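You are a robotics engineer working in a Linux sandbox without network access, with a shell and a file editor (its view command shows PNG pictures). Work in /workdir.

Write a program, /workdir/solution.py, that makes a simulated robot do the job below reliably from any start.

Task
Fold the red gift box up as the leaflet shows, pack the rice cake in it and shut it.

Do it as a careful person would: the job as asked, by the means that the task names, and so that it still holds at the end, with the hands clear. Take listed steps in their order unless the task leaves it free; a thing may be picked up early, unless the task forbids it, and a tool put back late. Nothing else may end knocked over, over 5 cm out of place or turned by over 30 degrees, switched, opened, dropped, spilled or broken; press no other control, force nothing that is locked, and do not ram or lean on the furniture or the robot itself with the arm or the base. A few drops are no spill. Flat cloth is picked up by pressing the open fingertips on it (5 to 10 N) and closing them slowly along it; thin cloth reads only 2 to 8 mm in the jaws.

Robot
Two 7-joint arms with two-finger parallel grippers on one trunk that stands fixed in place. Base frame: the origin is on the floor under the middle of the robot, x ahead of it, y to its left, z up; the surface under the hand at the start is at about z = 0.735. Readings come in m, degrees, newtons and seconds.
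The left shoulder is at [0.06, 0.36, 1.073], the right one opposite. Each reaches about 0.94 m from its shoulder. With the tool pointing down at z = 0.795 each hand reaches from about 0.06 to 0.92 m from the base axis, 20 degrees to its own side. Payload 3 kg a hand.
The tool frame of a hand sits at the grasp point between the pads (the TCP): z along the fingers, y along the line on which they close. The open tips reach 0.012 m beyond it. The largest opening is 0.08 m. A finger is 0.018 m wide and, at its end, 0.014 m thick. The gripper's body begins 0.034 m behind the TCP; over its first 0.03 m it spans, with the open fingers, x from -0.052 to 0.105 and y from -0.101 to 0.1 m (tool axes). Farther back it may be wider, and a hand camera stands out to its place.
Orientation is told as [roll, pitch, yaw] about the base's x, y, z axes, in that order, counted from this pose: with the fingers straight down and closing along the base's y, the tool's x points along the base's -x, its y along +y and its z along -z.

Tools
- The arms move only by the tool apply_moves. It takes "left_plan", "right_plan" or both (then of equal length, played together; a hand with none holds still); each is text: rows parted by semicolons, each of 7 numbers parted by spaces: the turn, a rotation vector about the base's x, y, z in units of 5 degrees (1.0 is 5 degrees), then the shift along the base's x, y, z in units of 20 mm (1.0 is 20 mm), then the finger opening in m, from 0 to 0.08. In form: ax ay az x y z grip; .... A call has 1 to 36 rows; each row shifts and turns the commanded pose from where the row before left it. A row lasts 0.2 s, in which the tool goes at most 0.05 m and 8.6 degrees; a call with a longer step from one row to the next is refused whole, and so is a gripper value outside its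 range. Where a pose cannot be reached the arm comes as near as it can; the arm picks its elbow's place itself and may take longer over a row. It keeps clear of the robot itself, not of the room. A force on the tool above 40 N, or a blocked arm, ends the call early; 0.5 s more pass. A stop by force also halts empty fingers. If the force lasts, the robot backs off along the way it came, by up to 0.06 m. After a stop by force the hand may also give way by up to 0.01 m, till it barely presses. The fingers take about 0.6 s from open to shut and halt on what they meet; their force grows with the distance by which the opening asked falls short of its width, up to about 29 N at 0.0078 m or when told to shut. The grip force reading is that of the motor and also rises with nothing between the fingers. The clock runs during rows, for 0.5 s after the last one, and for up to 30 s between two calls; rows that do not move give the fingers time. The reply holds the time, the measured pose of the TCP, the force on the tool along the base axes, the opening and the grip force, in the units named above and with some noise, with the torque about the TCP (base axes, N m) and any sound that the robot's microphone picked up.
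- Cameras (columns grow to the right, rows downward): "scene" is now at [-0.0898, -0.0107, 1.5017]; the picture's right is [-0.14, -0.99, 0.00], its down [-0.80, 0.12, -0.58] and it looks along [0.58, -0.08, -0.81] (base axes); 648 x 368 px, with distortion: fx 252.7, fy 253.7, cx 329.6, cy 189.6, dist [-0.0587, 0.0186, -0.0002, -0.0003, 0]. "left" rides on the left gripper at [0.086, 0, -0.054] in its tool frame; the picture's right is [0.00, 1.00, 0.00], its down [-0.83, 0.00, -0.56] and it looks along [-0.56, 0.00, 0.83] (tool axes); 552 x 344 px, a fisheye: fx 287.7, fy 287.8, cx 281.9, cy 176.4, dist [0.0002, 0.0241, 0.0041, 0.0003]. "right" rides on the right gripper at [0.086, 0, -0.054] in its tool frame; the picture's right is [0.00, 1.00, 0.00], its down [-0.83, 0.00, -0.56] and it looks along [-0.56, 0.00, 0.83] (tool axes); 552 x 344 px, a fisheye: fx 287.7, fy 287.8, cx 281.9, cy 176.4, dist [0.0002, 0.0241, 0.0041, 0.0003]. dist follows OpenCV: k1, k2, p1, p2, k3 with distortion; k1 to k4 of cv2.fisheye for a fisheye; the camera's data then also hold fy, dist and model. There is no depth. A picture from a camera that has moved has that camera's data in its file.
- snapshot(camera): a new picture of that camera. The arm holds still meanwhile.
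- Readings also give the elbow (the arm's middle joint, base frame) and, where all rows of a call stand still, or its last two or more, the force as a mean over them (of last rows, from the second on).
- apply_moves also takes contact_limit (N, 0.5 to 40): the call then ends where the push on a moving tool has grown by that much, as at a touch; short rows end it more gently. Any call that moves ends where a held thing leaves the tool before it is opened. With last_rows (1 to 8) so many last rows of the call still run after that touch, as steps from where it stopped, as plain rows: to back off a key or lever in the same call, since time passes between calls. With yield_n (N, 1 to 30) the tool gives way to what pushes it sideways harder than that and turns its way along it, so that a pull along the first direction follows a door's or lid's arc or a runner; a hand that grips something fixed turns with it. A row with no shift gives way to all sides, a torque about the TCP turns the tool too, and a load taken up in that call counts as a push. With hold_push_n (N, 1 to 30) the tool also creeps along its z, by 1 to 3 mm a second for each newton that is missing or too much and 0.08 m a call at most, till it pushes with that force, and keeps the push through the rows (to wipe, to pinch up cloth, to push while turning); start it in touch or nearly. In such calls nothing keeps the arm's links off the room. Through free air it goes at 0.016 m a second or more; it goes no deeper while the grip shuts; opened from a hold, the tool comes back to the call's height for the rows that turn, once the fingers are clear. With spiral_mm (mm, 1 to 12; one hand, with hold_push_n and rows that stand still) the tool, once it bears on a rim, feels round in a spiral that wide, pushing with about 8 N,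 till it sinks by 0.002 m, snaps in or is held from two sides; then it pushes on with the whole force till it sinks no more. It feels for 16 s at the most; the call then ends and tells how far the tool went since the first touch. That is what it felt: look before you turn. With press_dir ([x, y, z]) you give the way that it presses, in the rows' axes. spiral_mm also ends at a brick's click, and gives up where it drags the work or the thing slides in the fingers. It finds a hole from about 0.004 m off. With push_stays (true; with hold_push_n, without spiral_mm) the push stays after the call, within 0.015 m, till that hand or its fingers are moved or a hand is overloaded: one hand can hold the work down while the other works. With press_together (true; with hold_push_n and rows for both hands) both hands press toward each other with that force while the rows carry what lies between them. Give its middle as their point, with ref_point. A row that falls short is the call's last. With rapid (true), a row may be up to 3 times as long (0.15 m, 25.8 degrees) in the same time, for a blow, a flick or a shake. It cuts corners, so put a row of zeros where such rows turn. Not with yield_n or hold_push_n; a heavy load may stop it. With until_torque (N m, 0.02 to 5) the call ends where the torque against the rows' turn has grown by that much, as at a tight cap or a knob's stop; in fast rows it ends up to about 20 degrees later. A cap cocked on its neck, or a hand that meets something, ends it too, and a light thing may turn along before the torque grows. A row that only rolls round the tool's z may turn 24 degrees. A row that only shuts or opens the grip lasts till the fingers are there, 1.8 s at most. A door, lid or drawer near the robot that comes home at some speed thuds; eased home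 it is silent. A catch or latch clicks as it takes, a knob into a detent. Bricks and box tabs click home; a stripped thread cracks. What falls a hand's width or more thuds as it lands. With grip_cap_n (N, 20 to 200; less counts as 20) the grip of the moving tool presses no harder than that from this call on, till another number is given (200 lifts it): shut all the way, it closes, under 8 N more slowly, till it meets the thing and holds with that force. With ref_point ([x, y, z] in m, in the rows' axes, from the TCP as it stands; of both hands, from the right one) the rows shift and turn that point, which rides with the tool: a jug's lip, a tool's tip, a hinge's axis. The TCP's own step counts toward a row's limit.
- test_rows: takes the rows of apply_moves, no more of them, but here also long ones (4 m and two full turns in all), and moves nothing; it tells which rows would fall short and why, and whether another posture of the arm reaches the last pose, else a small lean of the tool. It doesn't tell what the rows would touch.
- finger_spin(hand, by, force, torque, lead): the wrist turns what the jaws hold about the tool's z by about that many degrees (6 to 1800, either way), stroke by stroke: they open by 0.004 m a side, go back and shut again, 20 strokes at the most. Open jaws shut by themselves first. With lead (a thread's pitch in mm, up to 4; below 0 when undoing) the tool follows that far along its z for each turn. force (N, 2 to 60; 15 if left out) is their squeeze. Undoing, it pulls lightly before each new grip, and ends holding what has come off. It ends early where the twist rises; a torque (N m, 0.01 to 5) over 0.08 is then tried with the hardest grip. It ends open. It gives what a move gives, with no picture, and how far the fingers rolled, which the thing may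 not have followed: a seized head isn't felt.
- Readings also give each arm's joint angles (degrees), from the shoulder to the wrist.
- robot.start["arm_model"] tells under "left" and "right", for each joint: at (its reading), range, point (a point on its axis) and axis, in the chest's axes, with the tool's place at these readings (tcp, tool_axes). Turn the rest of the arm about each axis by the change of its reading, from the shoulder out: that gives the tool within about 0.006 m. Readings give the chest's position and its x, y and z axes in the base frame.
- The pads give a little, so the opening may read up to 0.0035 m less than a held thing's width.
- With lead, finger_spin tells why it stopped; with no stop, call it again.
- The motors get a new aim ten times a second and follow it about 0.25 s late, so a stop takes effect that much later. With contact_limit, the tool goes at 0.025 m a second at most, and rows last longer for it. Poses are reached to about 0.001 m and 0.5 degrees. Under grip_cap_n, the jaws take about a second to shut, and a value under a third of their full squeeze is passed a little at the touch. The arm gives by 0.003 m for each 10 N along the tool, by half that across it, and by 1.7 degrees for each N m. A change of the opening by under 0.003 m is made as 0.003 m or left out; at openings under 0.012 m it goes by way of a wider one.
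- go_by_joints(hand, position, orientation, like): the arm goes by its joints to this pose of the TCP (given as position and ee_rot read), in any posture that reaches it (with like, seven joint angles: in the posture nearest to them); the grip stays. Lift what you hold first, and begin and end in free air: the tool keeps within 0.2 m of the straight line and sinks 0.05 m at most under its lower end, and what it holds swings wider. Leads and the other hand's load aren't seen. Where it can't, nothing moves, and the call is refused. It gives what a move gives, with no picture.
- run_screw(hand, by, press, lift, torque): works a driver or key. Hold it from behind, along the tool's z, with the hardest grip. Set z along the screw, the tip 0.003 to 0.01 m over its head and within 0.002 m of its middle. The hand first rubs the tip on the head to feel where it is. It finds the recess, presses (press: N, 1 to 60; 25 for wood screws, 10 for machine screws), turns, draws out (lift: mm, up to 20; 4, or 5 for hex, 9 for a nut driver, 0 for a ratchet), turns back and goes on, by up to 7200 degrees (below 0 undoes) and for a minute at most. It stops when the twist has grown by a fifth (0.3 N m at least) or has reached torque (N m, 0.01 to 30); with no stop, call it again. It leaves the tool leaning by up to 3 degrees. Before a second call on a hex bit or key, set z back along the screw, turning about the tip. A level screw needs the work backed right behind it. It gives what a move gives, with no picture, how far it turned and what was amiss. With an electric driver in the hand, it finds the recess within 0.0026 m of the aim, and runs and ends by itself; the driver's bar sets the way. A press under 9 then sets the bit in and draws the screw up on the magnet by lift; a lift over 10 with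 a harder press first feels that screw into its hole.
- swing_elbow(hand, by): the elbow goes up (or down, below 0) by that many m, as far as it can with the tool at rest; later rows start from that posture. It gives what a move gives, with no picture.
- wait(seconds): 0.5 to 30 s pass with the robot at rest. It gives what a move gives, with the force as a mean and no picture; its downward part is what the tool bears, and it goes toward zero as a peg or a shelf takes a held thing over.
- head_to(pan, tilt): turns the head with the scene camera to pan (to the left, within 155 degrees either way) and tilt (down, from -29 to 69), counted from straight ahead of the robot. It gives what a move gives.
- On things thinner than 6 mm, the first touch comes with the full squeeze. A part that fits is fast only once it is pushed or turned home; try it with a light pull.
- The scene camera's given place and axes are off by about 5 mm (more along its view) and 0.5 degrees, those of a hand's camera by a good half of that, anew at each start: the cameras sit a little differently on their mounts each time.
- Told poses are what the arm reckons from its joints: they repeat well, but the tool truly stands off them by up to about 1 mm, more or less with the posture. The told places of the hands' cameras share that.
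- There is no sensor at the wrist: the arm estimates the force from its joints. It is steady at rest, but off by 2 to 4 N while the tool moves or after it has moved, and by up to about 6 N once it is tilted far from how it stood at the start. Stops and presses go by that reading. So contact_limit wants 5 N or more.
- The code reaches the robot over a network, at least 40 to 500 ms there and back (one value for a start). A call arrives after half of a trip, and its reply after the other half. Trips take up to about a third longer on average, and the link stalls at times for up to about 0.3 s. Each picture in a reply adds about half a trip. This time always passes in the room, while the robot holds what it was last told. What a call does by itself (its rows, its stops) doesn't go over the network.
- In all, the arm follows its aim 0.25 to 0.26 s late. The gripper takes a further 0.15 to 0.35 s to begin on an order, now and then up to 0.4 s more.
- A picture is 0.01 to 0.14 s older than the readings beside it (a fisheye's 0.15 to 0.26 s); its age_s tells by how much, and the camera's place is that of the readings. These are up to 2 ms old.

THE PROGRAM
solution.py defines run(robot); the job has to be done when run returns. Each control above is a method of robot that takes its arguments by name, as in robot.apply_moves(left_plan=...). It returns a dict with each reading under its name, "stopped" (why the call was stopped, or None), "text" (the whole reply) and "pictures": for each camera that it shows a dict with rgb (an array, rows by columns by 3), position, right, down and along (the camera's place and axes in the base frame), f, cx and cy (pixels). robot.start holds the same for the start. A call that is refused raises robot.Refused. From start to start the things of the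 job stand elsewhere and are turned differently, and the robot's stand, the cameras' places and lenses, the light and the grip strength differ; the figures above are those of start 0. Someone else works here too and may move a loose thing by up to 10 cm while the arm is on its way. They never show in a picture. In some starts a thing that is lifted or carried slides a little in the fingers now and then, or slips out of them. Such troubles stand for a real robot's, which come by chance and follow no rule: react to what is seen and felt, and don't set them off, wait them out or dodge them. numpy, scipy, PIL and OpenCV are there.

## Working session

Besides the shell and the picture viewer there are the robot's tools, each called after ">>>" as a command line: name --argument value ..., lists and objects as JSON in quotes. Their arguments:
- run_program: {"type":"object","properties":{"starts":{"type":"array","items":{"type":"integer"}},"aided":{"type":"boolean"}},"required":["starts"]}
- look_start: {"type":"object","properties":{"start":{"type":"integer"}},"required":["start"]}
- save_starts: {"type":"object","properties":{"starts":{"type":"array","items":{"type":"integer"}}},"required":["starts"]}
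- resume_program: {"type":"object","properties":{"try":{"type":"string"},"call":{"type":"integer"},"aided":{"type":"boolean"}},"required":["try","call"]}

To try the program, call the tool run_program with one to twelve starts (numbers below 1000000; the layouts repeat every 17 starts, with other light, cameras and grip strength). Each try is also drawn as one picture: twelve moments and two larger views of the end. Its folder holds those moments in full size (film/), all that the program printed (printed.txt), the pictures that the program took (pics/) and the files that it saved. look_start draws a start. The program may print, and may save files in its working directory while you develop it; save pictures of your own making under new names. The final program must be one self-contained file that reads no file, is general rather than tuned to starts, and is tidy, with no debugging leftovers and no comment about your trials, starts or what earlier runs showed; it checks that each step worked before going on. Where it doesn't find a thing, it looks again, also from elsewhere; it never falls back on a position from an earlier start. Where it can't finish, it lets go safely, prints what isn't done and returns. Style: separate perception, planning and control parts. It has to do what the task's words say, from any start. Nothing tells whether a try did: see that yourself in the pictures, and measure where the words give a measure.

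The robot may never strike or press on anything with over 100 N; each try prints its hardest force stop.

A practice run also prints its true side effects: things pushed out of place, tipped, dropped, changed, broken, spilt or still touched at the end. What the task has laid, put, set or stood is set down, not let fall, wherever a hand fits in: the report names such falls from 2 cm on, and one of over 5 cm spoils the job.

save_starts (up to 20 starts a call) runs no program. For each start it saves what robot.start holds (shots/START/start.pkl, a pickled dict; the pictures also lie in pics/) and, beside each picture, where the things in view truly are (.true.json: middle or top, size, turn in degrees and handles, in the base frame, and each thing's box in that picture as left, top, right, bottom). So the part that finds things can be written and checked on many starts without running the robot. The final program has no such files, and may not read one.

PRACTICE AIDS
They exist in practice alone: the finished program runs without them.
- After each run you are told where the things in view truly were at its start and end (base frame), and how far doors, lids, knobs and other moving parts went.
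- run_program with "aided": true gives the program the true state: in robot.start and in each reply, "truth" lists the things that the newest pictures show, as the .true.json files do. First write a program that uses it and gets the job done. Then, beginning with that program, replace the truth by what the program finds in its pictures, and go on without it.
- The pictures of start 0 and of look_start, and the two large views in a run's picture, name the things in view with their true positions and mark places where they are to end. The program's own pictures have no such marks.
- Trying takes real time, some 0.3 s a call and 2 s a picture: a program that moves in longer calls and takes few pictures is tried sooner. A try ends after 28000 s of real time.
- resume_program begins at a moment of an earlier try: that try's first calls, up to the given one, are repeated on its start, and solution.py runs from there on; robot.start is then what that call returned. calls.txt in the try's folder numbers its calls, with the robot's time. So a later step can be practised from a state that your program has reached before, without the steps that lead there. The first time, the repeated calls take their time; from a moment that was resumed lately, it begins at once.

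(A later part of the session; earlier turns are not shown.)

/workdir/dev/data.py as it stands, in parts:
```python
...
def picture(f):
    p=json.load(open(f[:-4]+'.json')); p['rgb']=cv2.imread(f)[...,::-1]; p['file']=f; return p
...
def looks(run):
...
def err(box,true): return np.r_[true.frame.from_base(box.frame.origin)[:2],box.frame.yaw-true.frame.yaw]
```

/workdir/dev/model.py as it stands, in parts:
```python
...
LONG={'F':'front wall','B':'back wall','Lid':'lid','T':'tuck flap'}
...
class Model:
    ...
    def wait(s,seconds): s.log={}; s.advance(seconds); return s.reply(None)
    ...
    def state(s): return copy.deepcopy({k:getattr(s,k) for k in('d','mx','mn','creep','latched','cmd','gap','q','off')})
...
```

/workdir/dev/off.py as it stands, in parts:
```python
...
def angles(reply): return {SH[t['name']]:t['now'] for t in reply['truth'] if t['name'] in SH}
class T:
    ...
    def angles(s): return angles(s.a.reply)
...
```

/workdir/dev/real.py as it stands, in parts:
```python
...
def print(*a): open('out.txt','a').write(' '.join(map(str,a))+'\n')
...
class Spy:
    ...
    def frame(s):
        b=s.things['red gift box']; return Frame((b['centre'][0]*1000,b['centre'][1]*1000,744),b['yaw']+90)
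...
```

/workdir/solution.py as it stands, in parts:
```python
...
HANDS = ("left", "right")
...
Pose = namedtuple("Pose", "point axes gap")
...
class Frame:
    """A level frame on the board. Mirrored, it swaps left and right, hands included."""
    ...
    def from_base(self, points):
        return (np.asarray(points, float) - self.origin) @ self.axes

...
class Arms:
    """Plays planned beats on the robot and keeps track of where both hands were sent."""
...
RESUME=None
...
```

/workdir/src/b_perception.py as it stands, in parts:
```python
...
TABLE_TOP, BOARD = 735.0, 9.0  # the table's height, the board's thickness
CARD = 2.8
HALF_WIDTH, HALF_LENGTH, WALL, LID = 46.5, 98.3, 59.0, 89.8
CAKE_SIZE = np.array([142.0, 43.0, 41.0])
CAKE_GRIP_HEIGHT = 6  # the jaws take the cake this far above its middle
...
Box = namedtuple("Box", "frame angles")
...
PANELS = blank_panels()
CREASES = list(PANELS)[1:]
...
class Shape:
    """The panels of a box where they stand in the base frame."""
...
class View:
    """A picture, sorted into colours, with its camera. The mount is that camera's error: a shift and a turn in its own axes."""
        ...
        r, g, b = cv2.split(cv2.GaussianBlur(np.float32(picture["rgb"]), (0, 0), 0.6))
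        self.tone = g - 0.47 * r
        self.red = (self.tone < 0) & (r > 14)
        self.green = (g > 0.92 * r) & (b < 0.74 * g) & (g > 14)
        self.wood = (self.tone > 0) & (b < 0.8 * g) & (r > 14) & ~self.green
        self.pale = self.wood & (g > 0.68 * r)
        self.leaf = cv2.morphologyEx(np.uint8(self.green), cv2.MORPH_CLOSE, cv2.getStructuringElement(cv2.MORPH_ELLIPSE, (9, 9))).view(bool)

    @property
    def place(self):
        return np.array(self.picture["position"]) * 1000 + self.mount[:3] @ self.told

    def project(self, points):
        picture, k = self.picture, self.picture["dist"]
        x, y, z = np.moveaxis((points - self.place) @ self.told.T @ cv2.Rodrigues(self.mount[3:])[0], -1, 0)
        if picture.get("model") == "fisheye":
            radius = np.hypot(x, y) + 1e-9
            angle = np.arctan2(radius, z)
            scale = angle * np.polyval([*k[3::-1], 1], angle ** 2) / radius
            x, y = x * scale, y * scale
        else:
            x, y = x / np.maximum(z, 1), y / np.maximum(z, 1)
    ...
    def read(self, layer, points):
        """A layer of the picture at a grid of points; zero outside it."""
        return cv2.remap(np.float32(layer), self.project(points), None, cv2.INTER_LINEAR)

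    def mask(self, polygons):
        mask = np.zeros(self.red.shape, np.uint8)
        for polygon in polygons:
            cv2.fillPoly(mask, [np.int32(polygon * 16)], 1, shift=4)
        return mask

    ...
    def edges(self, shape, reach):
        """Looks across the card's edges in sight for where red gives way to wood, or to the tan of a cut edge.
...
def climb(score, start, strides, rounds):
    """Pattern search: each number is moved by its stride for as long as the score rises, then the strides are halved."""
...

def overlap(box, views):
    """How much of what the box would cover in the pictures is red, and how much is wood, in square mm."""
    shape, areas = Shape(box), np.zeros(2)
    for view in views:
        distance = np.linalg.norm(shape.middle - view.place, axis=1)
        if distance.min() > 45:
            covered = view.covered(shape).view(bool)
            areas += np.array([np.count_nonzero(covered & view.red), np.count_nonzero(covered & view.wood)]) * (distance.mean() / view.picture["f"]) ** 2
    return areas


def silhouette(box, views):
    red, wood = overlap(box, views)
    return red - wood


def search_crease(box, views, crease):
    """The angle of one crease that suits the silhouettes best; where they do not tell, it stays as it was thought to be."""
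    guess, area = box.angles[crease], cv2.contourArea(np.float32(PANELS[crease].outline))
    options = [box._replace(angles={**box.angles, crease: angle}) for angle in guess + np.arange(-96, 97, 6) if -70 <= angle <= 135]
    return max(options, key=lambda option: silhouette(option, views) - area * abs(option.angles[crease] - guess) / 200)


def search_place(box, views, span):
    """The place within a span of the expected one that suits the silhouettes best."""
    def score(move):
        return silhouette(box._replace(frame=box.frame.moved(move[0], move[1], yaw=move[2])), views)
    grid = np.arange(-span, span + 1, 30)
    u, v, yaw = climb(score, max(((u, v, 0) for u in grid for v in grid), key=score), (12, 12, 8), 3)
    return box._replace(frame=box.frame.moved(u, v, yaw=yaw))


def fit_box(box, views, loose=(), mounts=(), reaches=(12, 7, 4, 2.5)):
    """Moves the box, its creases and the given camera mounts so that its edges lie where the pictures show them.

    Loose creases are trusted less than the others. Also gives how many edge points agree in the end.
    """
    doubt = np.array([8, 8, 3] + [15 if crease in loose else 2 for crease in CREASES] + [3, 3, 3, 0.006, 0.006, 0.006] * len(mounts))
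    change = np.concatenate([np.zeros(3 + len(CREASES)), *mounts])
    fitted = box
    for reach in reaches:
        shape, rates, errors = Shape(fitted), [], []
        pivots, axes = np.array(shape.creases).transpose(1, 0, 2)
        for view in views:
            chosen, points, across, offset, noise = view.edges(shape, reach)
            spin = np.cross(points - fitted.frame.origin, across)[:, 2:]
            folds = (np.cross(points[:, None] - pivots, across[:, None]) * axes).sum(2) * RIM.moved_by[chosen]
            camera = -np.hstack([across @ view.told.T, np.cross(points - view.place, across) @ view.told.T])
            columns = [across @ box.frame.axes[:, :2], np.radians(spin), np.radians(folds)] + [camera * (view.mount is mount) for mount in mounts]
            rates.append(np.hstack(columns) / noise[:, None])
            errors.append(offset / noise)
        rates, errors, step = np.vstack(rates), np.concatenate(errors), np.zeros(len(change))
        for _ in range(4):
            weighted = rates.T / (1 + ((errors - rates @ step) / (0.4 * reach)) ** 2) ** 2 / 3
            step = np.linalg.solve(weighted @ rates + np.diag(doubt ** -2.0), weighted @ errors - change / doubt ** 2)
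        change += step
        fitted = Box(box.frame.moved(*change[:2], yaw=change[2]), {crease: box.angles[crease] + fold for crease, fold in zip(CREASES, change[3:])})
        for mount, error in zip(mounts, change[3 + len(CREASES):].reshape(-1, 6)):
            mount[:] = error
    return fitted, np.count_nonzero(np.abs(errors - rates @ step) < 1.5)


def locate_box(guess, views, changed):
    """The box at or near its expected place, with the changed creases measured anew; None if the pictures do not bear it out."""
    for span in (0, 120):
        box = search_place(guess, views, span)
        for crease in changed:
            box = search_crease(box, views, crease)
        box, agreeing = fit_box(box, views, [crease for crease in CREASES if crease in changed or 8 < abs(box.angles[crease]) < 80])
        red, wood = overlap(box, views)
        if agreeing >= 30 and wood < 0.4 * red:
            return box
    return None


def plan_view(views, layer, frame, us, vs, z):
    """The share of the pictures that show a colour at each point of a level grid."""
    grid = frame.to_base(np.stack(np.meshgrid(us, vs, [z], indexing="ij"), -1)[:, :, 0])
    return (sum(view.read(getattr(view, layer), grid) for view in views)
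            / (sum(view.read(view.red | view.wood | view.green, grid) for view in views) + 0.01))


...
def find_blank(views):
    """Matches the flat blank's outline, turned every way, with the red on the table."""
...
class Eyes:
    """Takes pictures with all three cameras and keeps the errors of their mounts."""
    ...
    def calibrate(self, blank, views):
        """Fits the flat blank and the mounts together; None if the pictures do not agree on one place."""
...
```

```bash
cd /workdir && python3 - <<'E'
f='src/b_perception.py'; s=open(f).read()
i,j=s.index('def overlap('),s.index('def fit_box(')
s=s[:i]+'''def overlap(box, views):
    """How much of what the box would cover in the pictures is red, and how much is wood, in square mm."""
    shape, areas = Shape(box), np.zeros(2)
    for view in views:
        covered = view.covered(shape).view(bool)
        areas += np.array([np.count_nonzero(covered & view.red), np.count_nonzero(covered & view.wood)]) * view.pixel_area
    return areas


def silhouette(box, views):
    red, wood = overlap(box, views)
    return red - wood


def likeness(box, views):
    """How well the silhouettes and the edges suit the pictures; an edge point that is met counts as a patch of silhouette."""
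    shape = Shape(box)
    return silhouette(box, views) + EDGE_WORTH * sum(np.exp(-(view.edges(shape, 4)[3] / 2.5) ** 2).sum() for view in views)


def unexpected(box, guess):
    """What speaks against a box that differs from the one expected, in square mm of silhouette."""
    return (sum(cv2.contourArea(np.float32(PANELS[crease].outline)) * abs(box.angles[crease] - guess.angles[crease]) for crease in CREASES) / 200
            + 20 * np.linalg.norm(box.frame.origin - guess.frame.origin))


def search_creases(box, guess, creases, score):
    for crease in creases:
        options = [box._replace(angles={**box.angles, crease: angle}) for angle in guess.angles[crease] + np.arange(-96, 97, 6) if -70 <= angle <= 135]
        box = max(options, key=lambda option: score(option) - unexpected(option, guess))
    return box


def search_place(box, views, span):
    """The place within a span of the expected one that suits the silhouettes best."""
    def score(move):
        return silhouette(box._replace(frame=box.frame.moved(move[0], move[1], yaw=move[2])), views)
    grid = np.arange(-span, span + 1, 30)
    u, v, yaw = climb(score, max(((u, v, 0) for u in grid for v in grid), key=score), (12, 12, 8), 3)
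    return box._replace(frame=box.frame.moved(u, v, yaw=yaw))


'''+s[j:]
i,j=s.index('def locate_box('),s.index('def plan_view(')
s=s[:i]+'''def locate_box(guess, views, changed):
    """The box at or near its expected place, with the changed creases measured anew; None if the pictures do not bear it out."""
    loose = [crease for crease in CREASES if crease in changed or 8 < abs(guess.angles[crease]) < 80]
    rough = search_creases(guess, guess, changed, lambda box: silhouette(box, views))
    fits = [fit_box(box, views, loose) for box in (guess, rough)]
    for span in (0, 120):
        moved = search_creases(search_place(rough, views, span), guess, changed, lambda box: silhouette(box, views))
        fits.append(fit_box(moved, views, loose))
        box = max(fits, key=lambda fit: likeness(fit[0], views) - unexpected(fit[0], guess))[0]
        box, agreeing = fit_box(search_creases(box, guess, changed, lambda box: likeness(box, views)), views, loose, reaches=(5, 3.5, 2.5))
        red, wood = overlap(box, views)
        if agreeing >= 30 and wood < 0.3 * red:
            return box
    return None


'''+s[j:]
s=s.replace('''    def mask(self, polygons):''','''    @property
    def pixel_area(self):
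        """Of a pixel a little over the board, in square mm."""
        return (max(self.place[2] - TABLE_TOP - 30, 120) / self.picture["f"]) ** 2

    def mask(self, polygons):''')
s=s.replace('''CARD = 2.8
''','''CARD = 2.8
EDGE_WORTH = 30
''')
open(f,'w').write(s)
E
cat > dev/v6.py <<'E'
"""locate_box on saved looks. v6.py mode runs: n nominal, h harsh, f fold failed, m moved"""
exec(open('/workdir/dev/off.py').read()); exec(open('/workdir/dev/data.py').read()); np.set_printoptions(precision=0)
exec(os.environ.get('PATCH',''))
S={v:k for k,v in LONG.items()}
for mode in sys.argv[1]:
  rng=np.random.default_rng(0); N=0; T=0; bad=[]; E2=[]
  for run in sys.argv[2:]:
    L=looks(run); E=Eyes(None); M=E.mounts; V=[View(p,M[c]) for l in L[:2] for c,p in l[1].items()]; E.calibrate(find_blank(V),V)
    name={}; prev=L[0][2]
    for l in open(run+'/out.txt'): name[int(l.split()[0])]=l.split()[1]
    for n,P,true,th in L[2:]:
        V=[View(p,M[c]) for c,p in P.items()]; ch=[c for c in CREASES if abs(true.angles[c]-prev.angles[c])>20 and 'top' not in c and 'inner' not in c][:2]; prev=true
        if len(P)<2 or re.search('roll_side|wings_in|lower_lid|take_ridge|tuck_in|press_lid|hold_wall|bar_side',name.get(n-1,'')): continue
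        A={c:a+rng.normal(0,3)*(8<abs(a)<80) for c,a in true.angles.items()}
        if mode=='f':
            ch=[c for c in ('front wall','back wall','right back ear','right front ear','right outer wall','left front ear','left back ear','left outer wall','left lid wing','tuck flap','right lid wing') if abs(true.angles[c])<12][:1]
            if not ch: continue
        for c in ch: A[c]+={'n':rng.normal(0,7),'m':0,'h':rng.choice([-25,25]),'f':60}[mode]
        g=Box(true.frame.moved(*rng.normal(0,25 if mode=='m' else 4,2),yaw=rng.normal(0,6 if mode=='m' else 1.5)),A)
        t0=time.time(); b=locate_box(g,V,ch); T+=time.time()-t0; N+=1; tag='%s/%d %s %s'%(run.split('start')[1],n,name.get(n-1,'')[:12],''.join(c[0] for c in P))
        if not b: bad.append(tag+' NONE'); continue
        e=err(b,true); E2.append(e); ae=' '.join('%s%+.0f'%(S[c],b.angles[c]-true.angles[c]) for c in CREASES if abs(b.angles[c]-true.angles[c])>(5 if S[c] in('F','B','Lid') else 13))
        if ae or np.abs(e).max()>3.5: bad.append('%s %s %s'%(tag,e,ae))
  print('MODE',mode,N,'%.2fs'%(T/N),'median',np.median(np.abs(E2),0).round(1).tolist(),'bad',len(bad)); print('  '+'; '.join(bad))
E
export OMP_NUM_THREADS=1 OPENBLAS_NUM_THREADS=1; python3 dev/v6.py nh runs/035_start* > /tmp/a.txt 2>&1 & python3 dev/v6.py fm runs/035_start* > /tmp/b.txt 2>&1; wait; cat /tmp/a.txt /tmp/b.txt
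```

```text
MODE n 72 0.61s median [0.9, 0.8, 0.2] bad 15
  1/89 lift_bar.1 lr [-7. -0. -2.] rt+17; 1/110 clamp_side.1 slr [ 0.  1. -0.] rt+14 ri-14; 1/117 leave_side.2 rl [-6.  3. -1.] F+6 B-31; 1/125 park.0 rl [1. 1. 0.] rfe+13; 10/56 swing_lid.0 slr [ 0. -1. -0.] Lid+8; 10/82 lift_bar.1 lr NONE; 3/47 set_gap.0 lr NONE; 3/123 set_lid.1 rl NONE; 3/134 let_go_lid.1 rl [ 5.  0. -1.] ; 5/36 let_go_front lr NONE; 5/81 lift_bar.1 lr [-14.  -2.  -0.] ro-24; 5/127 set_lid.1 rl [-0. -5. -0.] ; 5/133 fold_tuck.4 rl [ 7. -0. -0.] F-15 B+8 Lid-6; 5/149 leave_side.2 lr [ 1. -4. -0.] Lid-14 T+29; 8/14 slide_forwar lr [ 1.  4. -0.] 
MODE h 72 0.53s median [0.9, 0.8, 0.3] bad 20
  1/48 set_gap.0 lr [-0.  5. -0.] B+8 lfe-26 lbe-22; 1/89 lift_bar.1 lr [-8. -0. -2.] rt+18 ri+14; 1/110 clamp_side.1 slr [ 0.  1. -0.] rt+14 ri-14; 1/117 leave_side.2 rl [-6.  3. -1.] F+6 B-31; 1/125 park.0 rl [1. 1. 0.] rfe+13; 10/82 lift_bar.1 lr NONE; 10/126 set_lid.1 rl NONE; 16/45 set_gap.0 lr [-1.  2.  0.] lfe-24 lbe-19; 3/19 fold_front_w lr [ 0.  1. -0.] F+7; 3/47 set_gap.0 lr NONE; 3/123 set_lid.1 rl NONE; 3/134 let_go_lid.1 rl [ 5.  0. -1.] ; 3/154 crease_lid.2 slr [ 1. -1. -0.] lw+25; 5/36 let_go_front lr NONE; 5/42 set_gap.0 lr [1. 2. 0.] lbe-18; 5/81 lift_bar.1 lr [-15.  -0.   0.] lfe+26 ro-29; 5/127 set_lid.1 rl [-0. -5. -0.] ; 5/133 fold_tuck.4 rl [ 7. -0. -0.] F-17 B+7 lw+27 rfe-17 ro+21; 5/149 leave_side.2 lr [ 1. -4. -0.] Lid-14 T+29; 8/14 slide_forwar lr [ 1.  4. -0.] 
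MODE f 68 0.67s median [1.0, 0.9, 0.3] bad 43
  1/13 slide_forwar lr [ 2. -0.  1.] F+60; 1/18 fold_front_w lr [ 1. -0. -0.] B+57; 1/89 lift_bar.1 lr [-13.   1.  -0.] lw+60; 1/110 clamp_side.1 slr [ 0.  1. -0.] lw+60 rt+14 ri-13; 1/117 leave_side.2 rl NONE; 1/129 take_open_li slr [ 1.  1. -0.] lt+16; 10/14 slide_forwar lr [ 2. -2.  0.] F+60; 10/19 fold_front_w lr [-2.  1.  1.] B+68; 10/40 let_go_front lr [1. 1. 1.] lfe+60; 10/56 swing_lid.0 slr NONE; 10/82 lift_bar.1 lr NONE; 10/103 clamp_side.1 slr [ 3. -0.  0.] lw+60; 10/126 set_lid.1 rl NONE; 10/136 fold_tuck.4 rl [-1.  3.  0.] lw+74; 10/143 let_go_lid.1 rl [-0. -1.  0.] lw+60; 10/148 fold_wing.5 rl [-0. -1. -0.] lw+58; 10/152 leave_side.2 lr [ 0.  2. -0.] lw+63; 10/164 crease_lid.2 slr [2. 1. 0.] lw+78; 16/15 slide_forwar lr [ 2. -0.  0.] F+60; 16/20 fold_front_w lr [-2.  1.  0.] B+64; 16/38 let_go_front lr NONE; 16/76 latch_side.0 slr [-1. -0.  1.] lw+60; 3/14 slide_forwar lr [ 3.  1. -0.] F+60; 3/19 fold_front_w lr [-1.  1.  0.] B+63; 3/47 set_gap.0 lr NONE; 3/54 swing_lid.0 slr [-0.  0. -0.] lw+30; 3/82 lift_bar.1 lr [ 0. -1.  1.] lw+60; 3/100 clamp_side.1 slr [ 3. -1. -1.] lw+60; 3/123 set_lid.1 rl NONE; 3/128 fold_tuck.4 rl [ 1. -2.  1.] rw+62; 3/134 let_go_lid.1 rl [ 4. -0. -1.] rw+69; 5/14 slide_forwar lr [ 1.  2. -1.] F+60; 5/19 fold_front_w lr [ 1. -2.  0.] B+61; 5/36 let_go_front lr NONE; 5/81 lift_bar.1 lr [-2. -2. -1.] lw+60; 5/102 clamp_side.1 slr [ 1. -1. -1.] lw+60; 5/127 set_lid.1 rl [-0. -5.  0.] lw+60; 5/133 fold_tuck.4 rl [-1. -1. -0.] F+6 rw+58; 5/139 let_go_lid.1 rl [ 0.  0. -1.] rw+60; 5/145 fold_wing.5 rl [2. 1. 0.] rbe+14 rw+61; 5/149 leave_side.2 lr [ 2. -4. -0.] Lid-14 T+29; 8/14 slide_forwar lr [ 1.  4. -0.] F+60; 8/19 fold_front_w lr [-2. -1. -1.] B+65
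MODE m 72 0.58s median [1.2, 0.8, 0.3] bad 21
  1/89 lift_bar.1 lr NONE; 1/110 clamp_side.1 slr [ 0.  1. -0.] rt+14 ri-13; 1/117 leave_side.2 rl [-6.  2. -1.] F+6 B-31; 10/82 lift_bar.1 lr NONE; 10/126 set_lid.1 rl NONE; 10/136 fold_tuck.4 rl [-7.  2. -5.] ; 16/20 fold_front_w lr [ 9. -0. -4.] F+6; 16/52 swing_lid.0 slr [-0.  0.  0.] F+6; 3/14 slide_forwar lr NONE; 3/47 set_gap.0 lr NONE; 3/123 set_lid.1 rl NONE; 3/134 let_go_lid.1 rl [ 4. -0. -1.] ; 5/19 fold_front_w lr [ 5. -3. -1.] ; 5/36 let_go_front lr NONE; 5/49 swing_lid.0 slr [-38.  18.  10.] lo+27; 5/81 lift_bar.1 lr [-14.  -2.   0.] ro-19; 5/102 clamp_side.1 slr NONE; 5/127 set_lid.1 rl [33. -7. -3.] Lid+22; 5/133 fold_tuck.4 rl [ 5. -0. -0.] F-8 B+8 Lid-7 ro+21; 5/149 leave_side.2 lr [ 1. -4. -0.] Lid-14 T+29; 8/14 slide_forwar lr [-2. -6.  1.] 
```

```bash
cd /workdir && cat > dev/spy.py <<'E'

# ---- development driver ----
import json,traceback,time
say=print
def print(*a): open('out.txt','a').write(' '.join(map(str,a))+'\n'); (say(*a) if str(a[0]).startswith(('Try','Stop','The box','Trace')) else None)
np.set_printoptions(precision=0,suppress=True,linewidth=200)
LONG={'F':'front wall','B':'back wall','Lid':'lid','T':'tuck flap'}
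for n_,w_ in (('l','left'),('r','right')):
    LONG.update({n_+'fe':w_+' front ear',n_+'be':w_+' back ear',n_+'w':w_+' lid wing',n_+'o':w_+' outer wall',n_+'t':w_+' wall top',n_+'i':w_+' inner wall'})
SH={v:k for k,v in LONG.items()}
def dump(f,d): open(f,'a').write(json.dumps(d,default=lambda a:a.tolist() if hasattr(a,'tolist') else [a.origin,a.yaw])+'\n')
class Spy:
    def __init__(s,robot):
        s.robot=robot; s.start=robot.start; s.Refused=robot.Refused; s.n=RESUME['n'] if RESUME else 0; s.things={}; s.when={}; s.notes=[]; s.see(robot.start); s.was={}
    def see(s,r):
        for t in r.get('truth',[]): k=t['name'].replace('red gift box ',''); s.things[k]=t; s.when[k]=s.n
    def __getattr__(s,name):
        def call(**k):
            r=getattr(s.robot,name)(**k); s.n+=1; s.see(r); s.notes+=['HOP']*(name in('go_by_joints','swing_elbow'))
            for l in r['text'].split('\n') if name!='snapshot' else ():
                key=l.split(':')[0]
                if not(key.startswith(('left_','right_','chest','head','time_s','stopped','stops so')) or 'allow a turn' in key): s.notes.append(l[:160])
            if r.get('stopped'): s.notes.append('STOP '+r['stopped'][:110])
            dump('log.jsonl',{'n':s.n,'call':name,'args':k,**{k:v for k,v in r.items() if k not in('pictures','arm_model')}})
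            return r
        return call
    def box(s):
        b=s.things['red gift box']; return Box(Frame((b['centre'][0]*1000,b['centre'][1]*1000,744),b['yaw']+90),{c:s.things.get(c,{'now':0})['now'] for c in CREASES})
    def cake(s): c=s.things['rice cake']; return Cake(np.array(c['centre'])*1000,c['yaw'],0)
    def fresh(s,k): return s.when.get(k,-9)>s.n-3
    def line(s,f):
        if 'red gift box' not in s.things: return ''
        b=s.box(); A=b.angles; t=' '.join('%s=%.0f'%(SH[k],A[k]) for k in CREASES if abs(A[k]-s.was.get(k,0))>2); s.was={k:(v if abs(v-s.was.get(k,0))>2 else s.was.get(k,0)) for k,v in A.items()}
        return 'd%s y%.0f t%d | %s'%(f.from_base(b.frame.origin)[:2],b.frame.yaw-f.yaw,s.things['red gift box']['tilt'],t)
NAMES=[]
def named(n,f):
    def w(*a,**k):
        r=f(*a,**k)
        if isinstance(r,list) and r and isinstance(r[0],Beat): NAMES.append(n)
        return r
    return w
for n_ in PLANS: globals()[n_]=named(n_,globals()[n_])
play0=Arms.play
def play(s,f,beats,later=(),**k):
    name='+'.join(NAMES)+('~' if f.side<0 else ''); NAMES.clear(); SPY.notes=[]; err=''
    try: play0(s,f,beats,later,**k)
    except Trouble as e: err=' TROUBLE '+str(e)[:160]; raise
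    finally:
        R=s.reply; g=JOB.box.frame if JOB.box else GROUND
        print('%d %s t=%.0f %s | %s %s%s'%(SPY.n,name,R['time_s'],SPY.line(g),' '.join('%s%s g%.1f/%.0f'%(h[0],np.array(R[h+'_force'])@g.axes,R[h+'_finger_gap']*1000,R[h+'_grip_force']) for h in HANDS),' '.join(SPY.notes),err))
Arms.play=play
def guarded(f,*a):
    try: return f(*a)
    except Exception: print(traceback.format_exc())
def berr(b,t): return np.r_[t.frame.from_base(b.frame.origin)[:2],b.frame.yaw-t.frame.yaw]
locate0,find_cake0,held0,inside0,calibrate0=locate_box,find_cake,find_held_cake,cake_is_inside,Eyes.calibrate
def locate_box(guess,views,changed,*a):
    t0=time.process_time(); b=guarded(locate0,guess,views,changed,*a); dt=time.process_time()-t0
    dump('looks.jsonl',{'n':SPY.n,'what':'box','guess':guess,'changed':changed,'mounts':JOB.eyes.mounts,'got':b})
    if not SPY.things:
        print('    look',SPY.n,b and berr(b,guess),b and ' '.join('%s=%.0f'%(SH[c],b.angles[c]) for c in CREASES if c in changed or abs(b.angles[c]-guess.angles[c])>4)); return b
    t=SPY.box(); t=t._replace(angles={c:a if SPY.fresh(c) else (b or guess).angles[c] for c,a in t.angles.items()})
    wrong=[c for c in CREASES if b and abs(b.angles[c]-t.angles[c])>(5 if SH[c] in('F','B','Lid') else 12)]
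    helped=ASSIST and SPY.fresh('red gift box') and (not b or np.abs(berr(b,t)*[1,1,1.5]).max()>3.5 or any(c in changed or SH[c] in('F','B','Lid') for c in wrong))
    print('    look %d %.1fs guess%s got%s %s %s'%(SPY.n,dt,berr(guess,t),b and berr(b,t),' '.join('%s%+.0f'%(SH[c],b.angles[c]-t.angles[c]) for c in wrong),'ASSIST'*bool(helped)))
    return t if helped else b
def cake_report(what,c,limit,extra):
    dump('looks.jsonl',{'n':SPY.n,'what':what,'mounts':JOB.eyes.mounts,'got':c,**extra})
    if 'rice cake' not in SPY.things: print('   ',what,SPY.n,c and (c.centre,round(c.yaw))); return c
    t=SPY.cake(); e=c and np.r_[c.centre-t.centre,(c.yaw-t.yaw+90)%180-90]; helped=ASSIST and SPY.fresh('rice cake') and (not c or np.abs(e).max()>limit)
    print('   ',what,SPY.n,t.centre,'t%d'%SPY.things['rice cake']['tilt'],'err',e,'ASSIST'*bool(helped)); return t if helped else c
def find_cake(views,board,near,radius): return cake_report('cake',guarded(find_cake0,views,board,near,radius),8,{'board':board,'near':near,'radius':radius})
def find_held_cake(views,jaws): return cake_report('held',guarded(held0,views,jaws),6,{'jaws':jaws})
def cake_is_inside(box,views):
    r=guarded(inside0,box,views); dump('looks.jsonl',{'n':SPY.n,'what':'inside','guess':box,'mounts':JOB.eyes.mounts,'got':bool(r)})
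    if 'rice cake' not in SPY.things: print('    inside',r); return r
    p=SPY.box().frame.from_base(SPY.cake().centre); t=abs(p[0])<30 and abs(p[1])<30 and p[2]<32
    print('    inside',r,p,'ASSIST'*bool(ASSIST and t!=r)); return t if ASSIST else r
def calibrate(s,blank,views):
    b=calibrate0(s,blank,views); print('    calibrate',SPY.n,b and (berr(b,SPY.box()) if SPY.things else b.frame.origin),*[m*[1,1,1,570,570,570] for m in s.mounts.values()]); return b
Eyes.calibrate=calibrate
init0=Job.__init__
def init(s,robot):
    global JOB; JOB=s; init0(s,robot)
    if RESUME:
        s.box=Box(Frame(*RESUME['box'][0]),RESUME['box'][1]); s.board=Frame(*RESUME['board']); s.cake=Cake(np.array(RESUME['cake'][0]),*RESUME['cake'][1:])
        s.eyes.mounts={k:np.array(v) for k,v in RESUME['mounts'].items()}; s.arms.aim={h:Pose(np.array(p),np.array(R),g) for h,(p,R,g) in RESUME['aim'].items()}
Job.__init__=init
def staged(i,name,f):
    def w(s):
        if RESUME and i<RESUME['stage'] or i>UNTIL: return
        dump('state.jsonl',{'n':SPY.n,'stage':i,'box':s.box,'board':s.board,'cake':s.cake,'mounts':s.eyes.mounts,'aim':s.arms.aim}); f(s)
    return w
for i_,n_ in enumerate(STAGES): setattr(Job,n_,staged(i_,n_,getattr(Job,n_)))
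run0=run
def run(robot):
    global SPY; SPY=Spy(robot); guarded(run0,SPY)
E
cat > dev/build.py <<'E'
"""build.py: plain solution.py.  build.py spy [ASSIST=0] [UNTIL=stage] [RUN=runs/x STAGE=n] [PATCH=file]: with the logging driver"""
import sys,os,json,re
s=''.join(open('/workdir/src/'+f).read() for f in sorted(os.listdir('/workdir/src')) if f.endswith('.py'))
if len(sys.argv)>1:
    o=dict(a.split('=') for a in sys.argv[2:]); R=None
    if 'RUN' in o: R=[r for r in map(json.loads,open(o['RUN']+'/state.jsonl')) if r['stage']==int(o['STAGE'])][-1]; print('resume at call',R['n'])
    plans=[n for n in re.findall(r'^def (\w+)',open('/workdir/src/c_plan.py').read(),re.M) if n not in('scoop_ready',)]
    stages=re.findall(r'", job\.(\w+)\)',s)
    s+=(open(o['PATCH']).read() if 'PATCH' in o else '')+'\nRESUME=%r\nASSIST=%s\nUNTIL=%s\nPLANS=%r\nSTAGES=%r\n'%(R,o.get('ASSIST',1),o.get('UNTIL',9),plans,stages)+open('/workdir/dev/spy.py').read()
compile(s,'s','exec'); open('/workdir/solution.py','w').write(s)
E
python3 dev/build.py spy && cat > /tmp/t.py <<'E'
import sys,os,pickle; sys.path.insert(0,'/workdir/dev'); os.makedirs('/tmp/w',exist_ok=True); os.chdir('/tmp/w'); os.system('rm -f /tmp/w/*')
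from model import Model
exec(open('/workdir/solution.py').read())
import glob
M=Model(3); exec(open('/workdir/dev/data.py').read().replace('def err','def err_')); L=looks('/workdir/runs/035_start3'); k=[0]
def snapshot(camera):
    k[0]+=1; r=M.wait(0.1); return {'pictures':{camera:L[min((k[0]-1)//3,2) if k[0]<=3 else (k[0]-4)//3%2][1][camera]},'text':'','truth':r['truth']}
M.snapshot=snapshot; run(M)
E
python3 /tmp/t.py; cut -c1-150 /tmp/w/out.txt | head -20; grep -c Trace /tmp/w/out.txt; tail -3 /tmp/w/out.txt | cut -c1-200; grep -n "cake\|held\|inside" /tmp/w/out.txt | cut -c1-150
```

```text
The box is folded, packed and shut.
7 survey t=10 d[-1.  0.] y2 t0 |  | l[0. 0. 0.] g76.0/0 r[0. 0. 0.] g76.0/0 HOP model: HSr=1 model: 
11 survey t=14 d[-1.  0.] y2 t0 |  | l[0. 0. 0.] g76.0/0 r[0. 0. 0.] g76.0/0 model: 
    calibrate 14 [ 1. -0. -0.] [-1.  1.  5. -6. -2.  6.] [-1.  1.  1. -1. -1.  0.] [ 2.  3.  5.  2. -1. -1.]
    cake 14 [550.  29. 764.] t0 err [-1. -2. -0. -0.] 
15 slide_forward t=20 d[-45.   0.] y-1 t0 |  | l[0. 0. 0.] g4.0/0 r[0. 0. 0.] g4.0/0 model: Ltip-/board=7 Ltip-/lw=2 Rtip+/board=7 Rtip+/ri=3
    look 18 0.3s guess[-2. -0.  1.] got[45.  0.  1.]  ASSIST
19 reach_over_blank t=24 d[-0.  0.] y0 t0 |  | l[0. 0. 0.] g24.0/0 r[0. 0. 0.] g76.0/0 model: 
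20 ease_back_crease t=30 d[5. 0.] y-1 t19 | B=20 | l[-0. -0.  0.] g24.0/0 r[0. 0. 0.] g76.0/0 model: B/Rtip+=11 F/Ltip+=3 F/Ltip-=10 Rtip-/rbe=9
    look 23 0.9s guess[-2. -0.  1.] got[40.  1.  1.] B-20 ASSIST
24 fold_front_wall t=37 d[2. 0.] y-2 t0 | F=67 | l[0. 0. 0.] g24.0/0 r[ 3. -0. 24.] g76.0/0 model: F/Ltip-=12 Rtip+/floor=13 Rtip-/ro=15 floor/lfe=1 f
    look 27 0.8s guess[ 1. -0.  2.] got[38.  1.  3.] F-67 B-20 ASSIST
29 hold_side_flap t=42 d[-0.  0.] y-0 t0 |  | l[-0. -0. 15.] g46.0/0 r[ 2. -0. 24.] g76.0/0 HOP model: HSl=1 Rtip+/floor=12 Rtip-/ro=12 model: Ltip+/l
32 fold_back_wall t=53 d[-13.   0.] y-3 t0 | B=64 Lid=5 | l[-0. -1. 15.] g46.0/0 r[0. 0. 0.] g76.0/0 HOP model: HSr=1 Ltip+/li=8 Ltip-/li=9 Rtip+/floo
    look 35 0.8s guess[7. 0. 3.] got[51.  4.  6.] F-8 B-64 Lid-5 ASSIST
36 take_front_wall t=56 d[-0. -0.] y0 t0 |  | l[ 0. -0.  0.] g2.3/32 r[0. 0. 0.] g76.0/0 model: F/Ltip+=32 F/Ltip-=32 Ltip+/li=1 Ltip-/li=1
37 carry t=58 d[73. 41.] y3 t0 |  | l[ 0.  0. -0.] g2.3/32 r[0. 0. 0.] g76.0/0 model: F/Ltip+=32 F/Ltip-=32
    look 40 0.4s guess[0. 0. 0.] got[-24. -37.   4.] F-5 ASSIST
42 fold_ear t=65 d[0. 1.] y0 t0 | rbe=67 | l[0. 0. 0.] g2.3/32 r[0. 0. 0.] g40.0/0 HOP model: F/Ltip+=32 F/Ltip-=32 HSr=1 model: F/Ltip+=33 F/Ltip-=33
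    look 45 0.8s guess[-0. -1. -0.] got[-24. -34.   3.] F-8 rbe-92 ASSIST
46 fold_ear t=72 d[-0.  0.] y-0 t0 | rfe=72 | l[-0.  0. -0.] g2.3/32 r[0. 0. 0.] g40.0/0 model: F/Ltip+=33 F/Ltip-=32 Rtip-/rfe=4
0
194 park~ t=319 d[-1.  3.] y1 t0 |  | l[0. 0. 0.] g40.0/0 r[0. 0. 0.] g40.0/0 model: F/T=3 cake/floor=3 lbe/lo=1 lfe/lo=1 li/lw=1 rbe/ro=1 rfe/ro=1 ri/rw=1
    look 197 1.7s guess[ 6. -3. -1.] gotNone  ASSIST
The box is folded, packed and shut.
4:    cake 14 [550.  29. 764.] t0 err [-1. -2. -0. -0.] 
67:132 over_cake t=219 d[ 0. -0.] y0 t0 |  | l[0. 0. 0.] g72.0/0 r[0. 0. 0.] g40.0/0 model: lbe/lo=1 lfe/lo=1 rbe/ro=1 rfe/ro=1
68:    cake 135 [551.  30. 764.] t0 err [-2. -1. -0. -3.] 
69:136 over_cake t=221 d[ 0. -0.] y0 t0 |  | l[0. 0. 0.] g72.0/0 r[0. 0. 0.] g40.0/0 model: lbe/lo=1 lfe/lo=1 rbe/ro=1 rfe/ro=1
70:    cake 139 [551.  30. 764.] t0 err [-2. -3.  1. -2.] 
71:140 over_cake t=222 d[ 0. -0.] y0 t0 |  | l[0. 0. 0.] g72.0/0 r[0. 0. 0.] g40.0/0 model: lbe/lo=1 lfe/lo=1 rbe/ro=1 rfe/ro=1
72:141 astride_cake t=225 d[ 0. -0.] y0 t0 |  | l[0. 0. 0.] g72.0/0 r[0. 0. 0.] g40.0/0 model: lbe/lo=1 lfe/lo=1 rbe/ro=1 rfe/ro=1
73:    cake 144 [551.  30. 764.] t0 err [-4. -1.  0. -3.] 
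74:145 lift_cake t=227 d[ 0. -0.] y0 t0 |  | l[-0. -0. -3.] g37.0/11 r[0. 0. 0.] g40.0/0 model: Ltip+/core=12 Ltip-/core=12 lbe/lo=1 lfe/lo=1 rbe/ro=1
75:146 bring_cake+lay_cake t=232 d[ 0. -0.] y0 t0 |  | l[ 0. -0. -3.] g37.0/10 r[0. 0. 0.] g40.0/0 model: Ltip+/core=11 Ltip-/core=11 lbe/lo=1 lfe/lo=
76:    held 149 [ 442. -197.  866.] t14 err [228.  32.   2. -64.] ASSIST
77:150 lay_cake t=236 d[ 0. -0.] y-0 t0 |  | l[0. 0. 0.] g48.0/0 r[0. 0. 0.] g40.0/0 model: Ltip+/core=10 Ltip-/core=11 cake/floor=6 lbe/lo=1 lfe/lo=1
79:    inside False [14. -0. 23.] ASSIST
80:157 park~ t=238 d[ 0. -0.] y0 t0 |  | l[0. 0. 0.] g40.0/0 r[0. 0. 0.] g40.0/0 model: cake/floor=3 lbe/lo=1 lfe/lo=1 rbe/ro=1 rfe/ro=1
81:158 take_lid~ t=245 d[-0. -0.] y-0 t0 |  | l[0. 0. 0.] g40.0/0 r[ 0. -0. -0.] g2.6/32 model: Lid/Rtip+=26 Lid/Rtip-=26 Rtip+/rw=6 Rtip-/rw=6 cake/f
82:159 set_lid~ t=248 d[ 0. -0.] y0 t0 | Lid=-3 | l[0. 0. 0.] g40.0/0 r[1. 0. 0.] g2.6/32 model: Lid/Rtip+=30 Lid/Rtip-=30 Rtip+/rw=6 Rtip-/rw=6 cake/
84:163 fold_tuck t=255 d[-2. -0.] y0 t0 | T=65 | l[0. 0. 0.] g76.0/0 r[ 0. -0. -0.] g2.6/32 model: Lid/Rtip+=30 Lid/Rtip-=35 Ltip-/T=9 Rtip+/rw=8 Rtip
86:168 take_side_wall t=261 d[-0. -0.] y0 t0 |  | l[-0.  3. -0.] g8.5/32 r[ 1. -2.  0.] g2.6/32 HOP model: HSl=1 Lid/Rtip+=28 Lid/Rtip-=28 Rtip+/rw=6 
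87:169 let_go_lid~ t=263 d[ 0. -1.] y0 t0 | Lid=1 | l[ 0.  1. -0.] g8.6/32 r[0. 0. 0.] g40.0/0 model: Lid/Rtip+=25 Lid/Rtip-=27 Ltip+/lo=34 Ltip-/li=3
89:174 fold_wing t=274 d[0. 0.] y0 t0 | rw=72 | l[ 0.  1. -0.] g8.6/32 r[0. 0. 0.] g60.0/0 model: Lblack/lw=2 Ltip+/lo=35 Ltip-/li=36 Rtip-/rw=5 cake/
91:178 park t=276 d[-0. -0.] y-0 t0 |  | l[ 0.  1. -0.] g8.6/32 r[0. 0. 0.] g40.0/0 model: Ltip+/lo=33 Ltip-/li=32 cake/floor=3 lbe/li=1 lbe/lo=1 lfe/
92:180 leave_side~ t=282 d[-0. -0.] y-0 t0 |  | l[0. 0. 0.] g40.0/0 r[0. 0. 0.] g40.0/0 HOP model: HSl=1 Ltip+/lo=32 Ltip-/li=32 cake/floor=3 lbe/li=1
94:186 take_wings+wings_in+crease_lid t=295 d[ 0. -0.] y-0 t0 | B=89 Lid=48 lw=87 rw=87 | l[0. 0. 0.] g35.0/0 r[0. 0. 0.] g35.0/0 HOP model: HSl=1 cak
96:190 hold_wall_top~ t=301 d[0. 0.] y0 t0 | Lid=45 | l[0. 0. 0.] g35.0/0 r[-0. -1. 16.] g40.0/0 model: Rtip+/rt=8 Rtip+/rw=1 Rtip-/rt=8 cake/floor=4 
97:192 take_ridge+lower_lid+tuck_in+press_lid~ t=314 d[-1.  3.] y1 t0 | B=85 Lid=90 T=87 ro=91 | l[0. 0. 0.] g31.0/0 r[ 0. -3. 11.] g40.0/0 model: Lid
98:193 park t=316 d[-1.  3.] y1 t0 |  | l[0. 0. 0.] g31.0/0 r[0. 0. 0.] g40.0/0 model: F/T=3 Rtip+/rt=1 Rtip-/rt=0 cake/floor=4 lbe/lo=1 lfe/lo=1 li/l
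99:194 park~ t=319 d[-1.  3.] y1 t0 |  | l[0. 0. 0.] g40.0/0 r[0. 0. 0.] g40.0/0 model: F/T=3 cake/floor=3 lbe/lo=1 lfe/lo=1 li/lw=1 rbe/ro=1 rfe/ro=1
```

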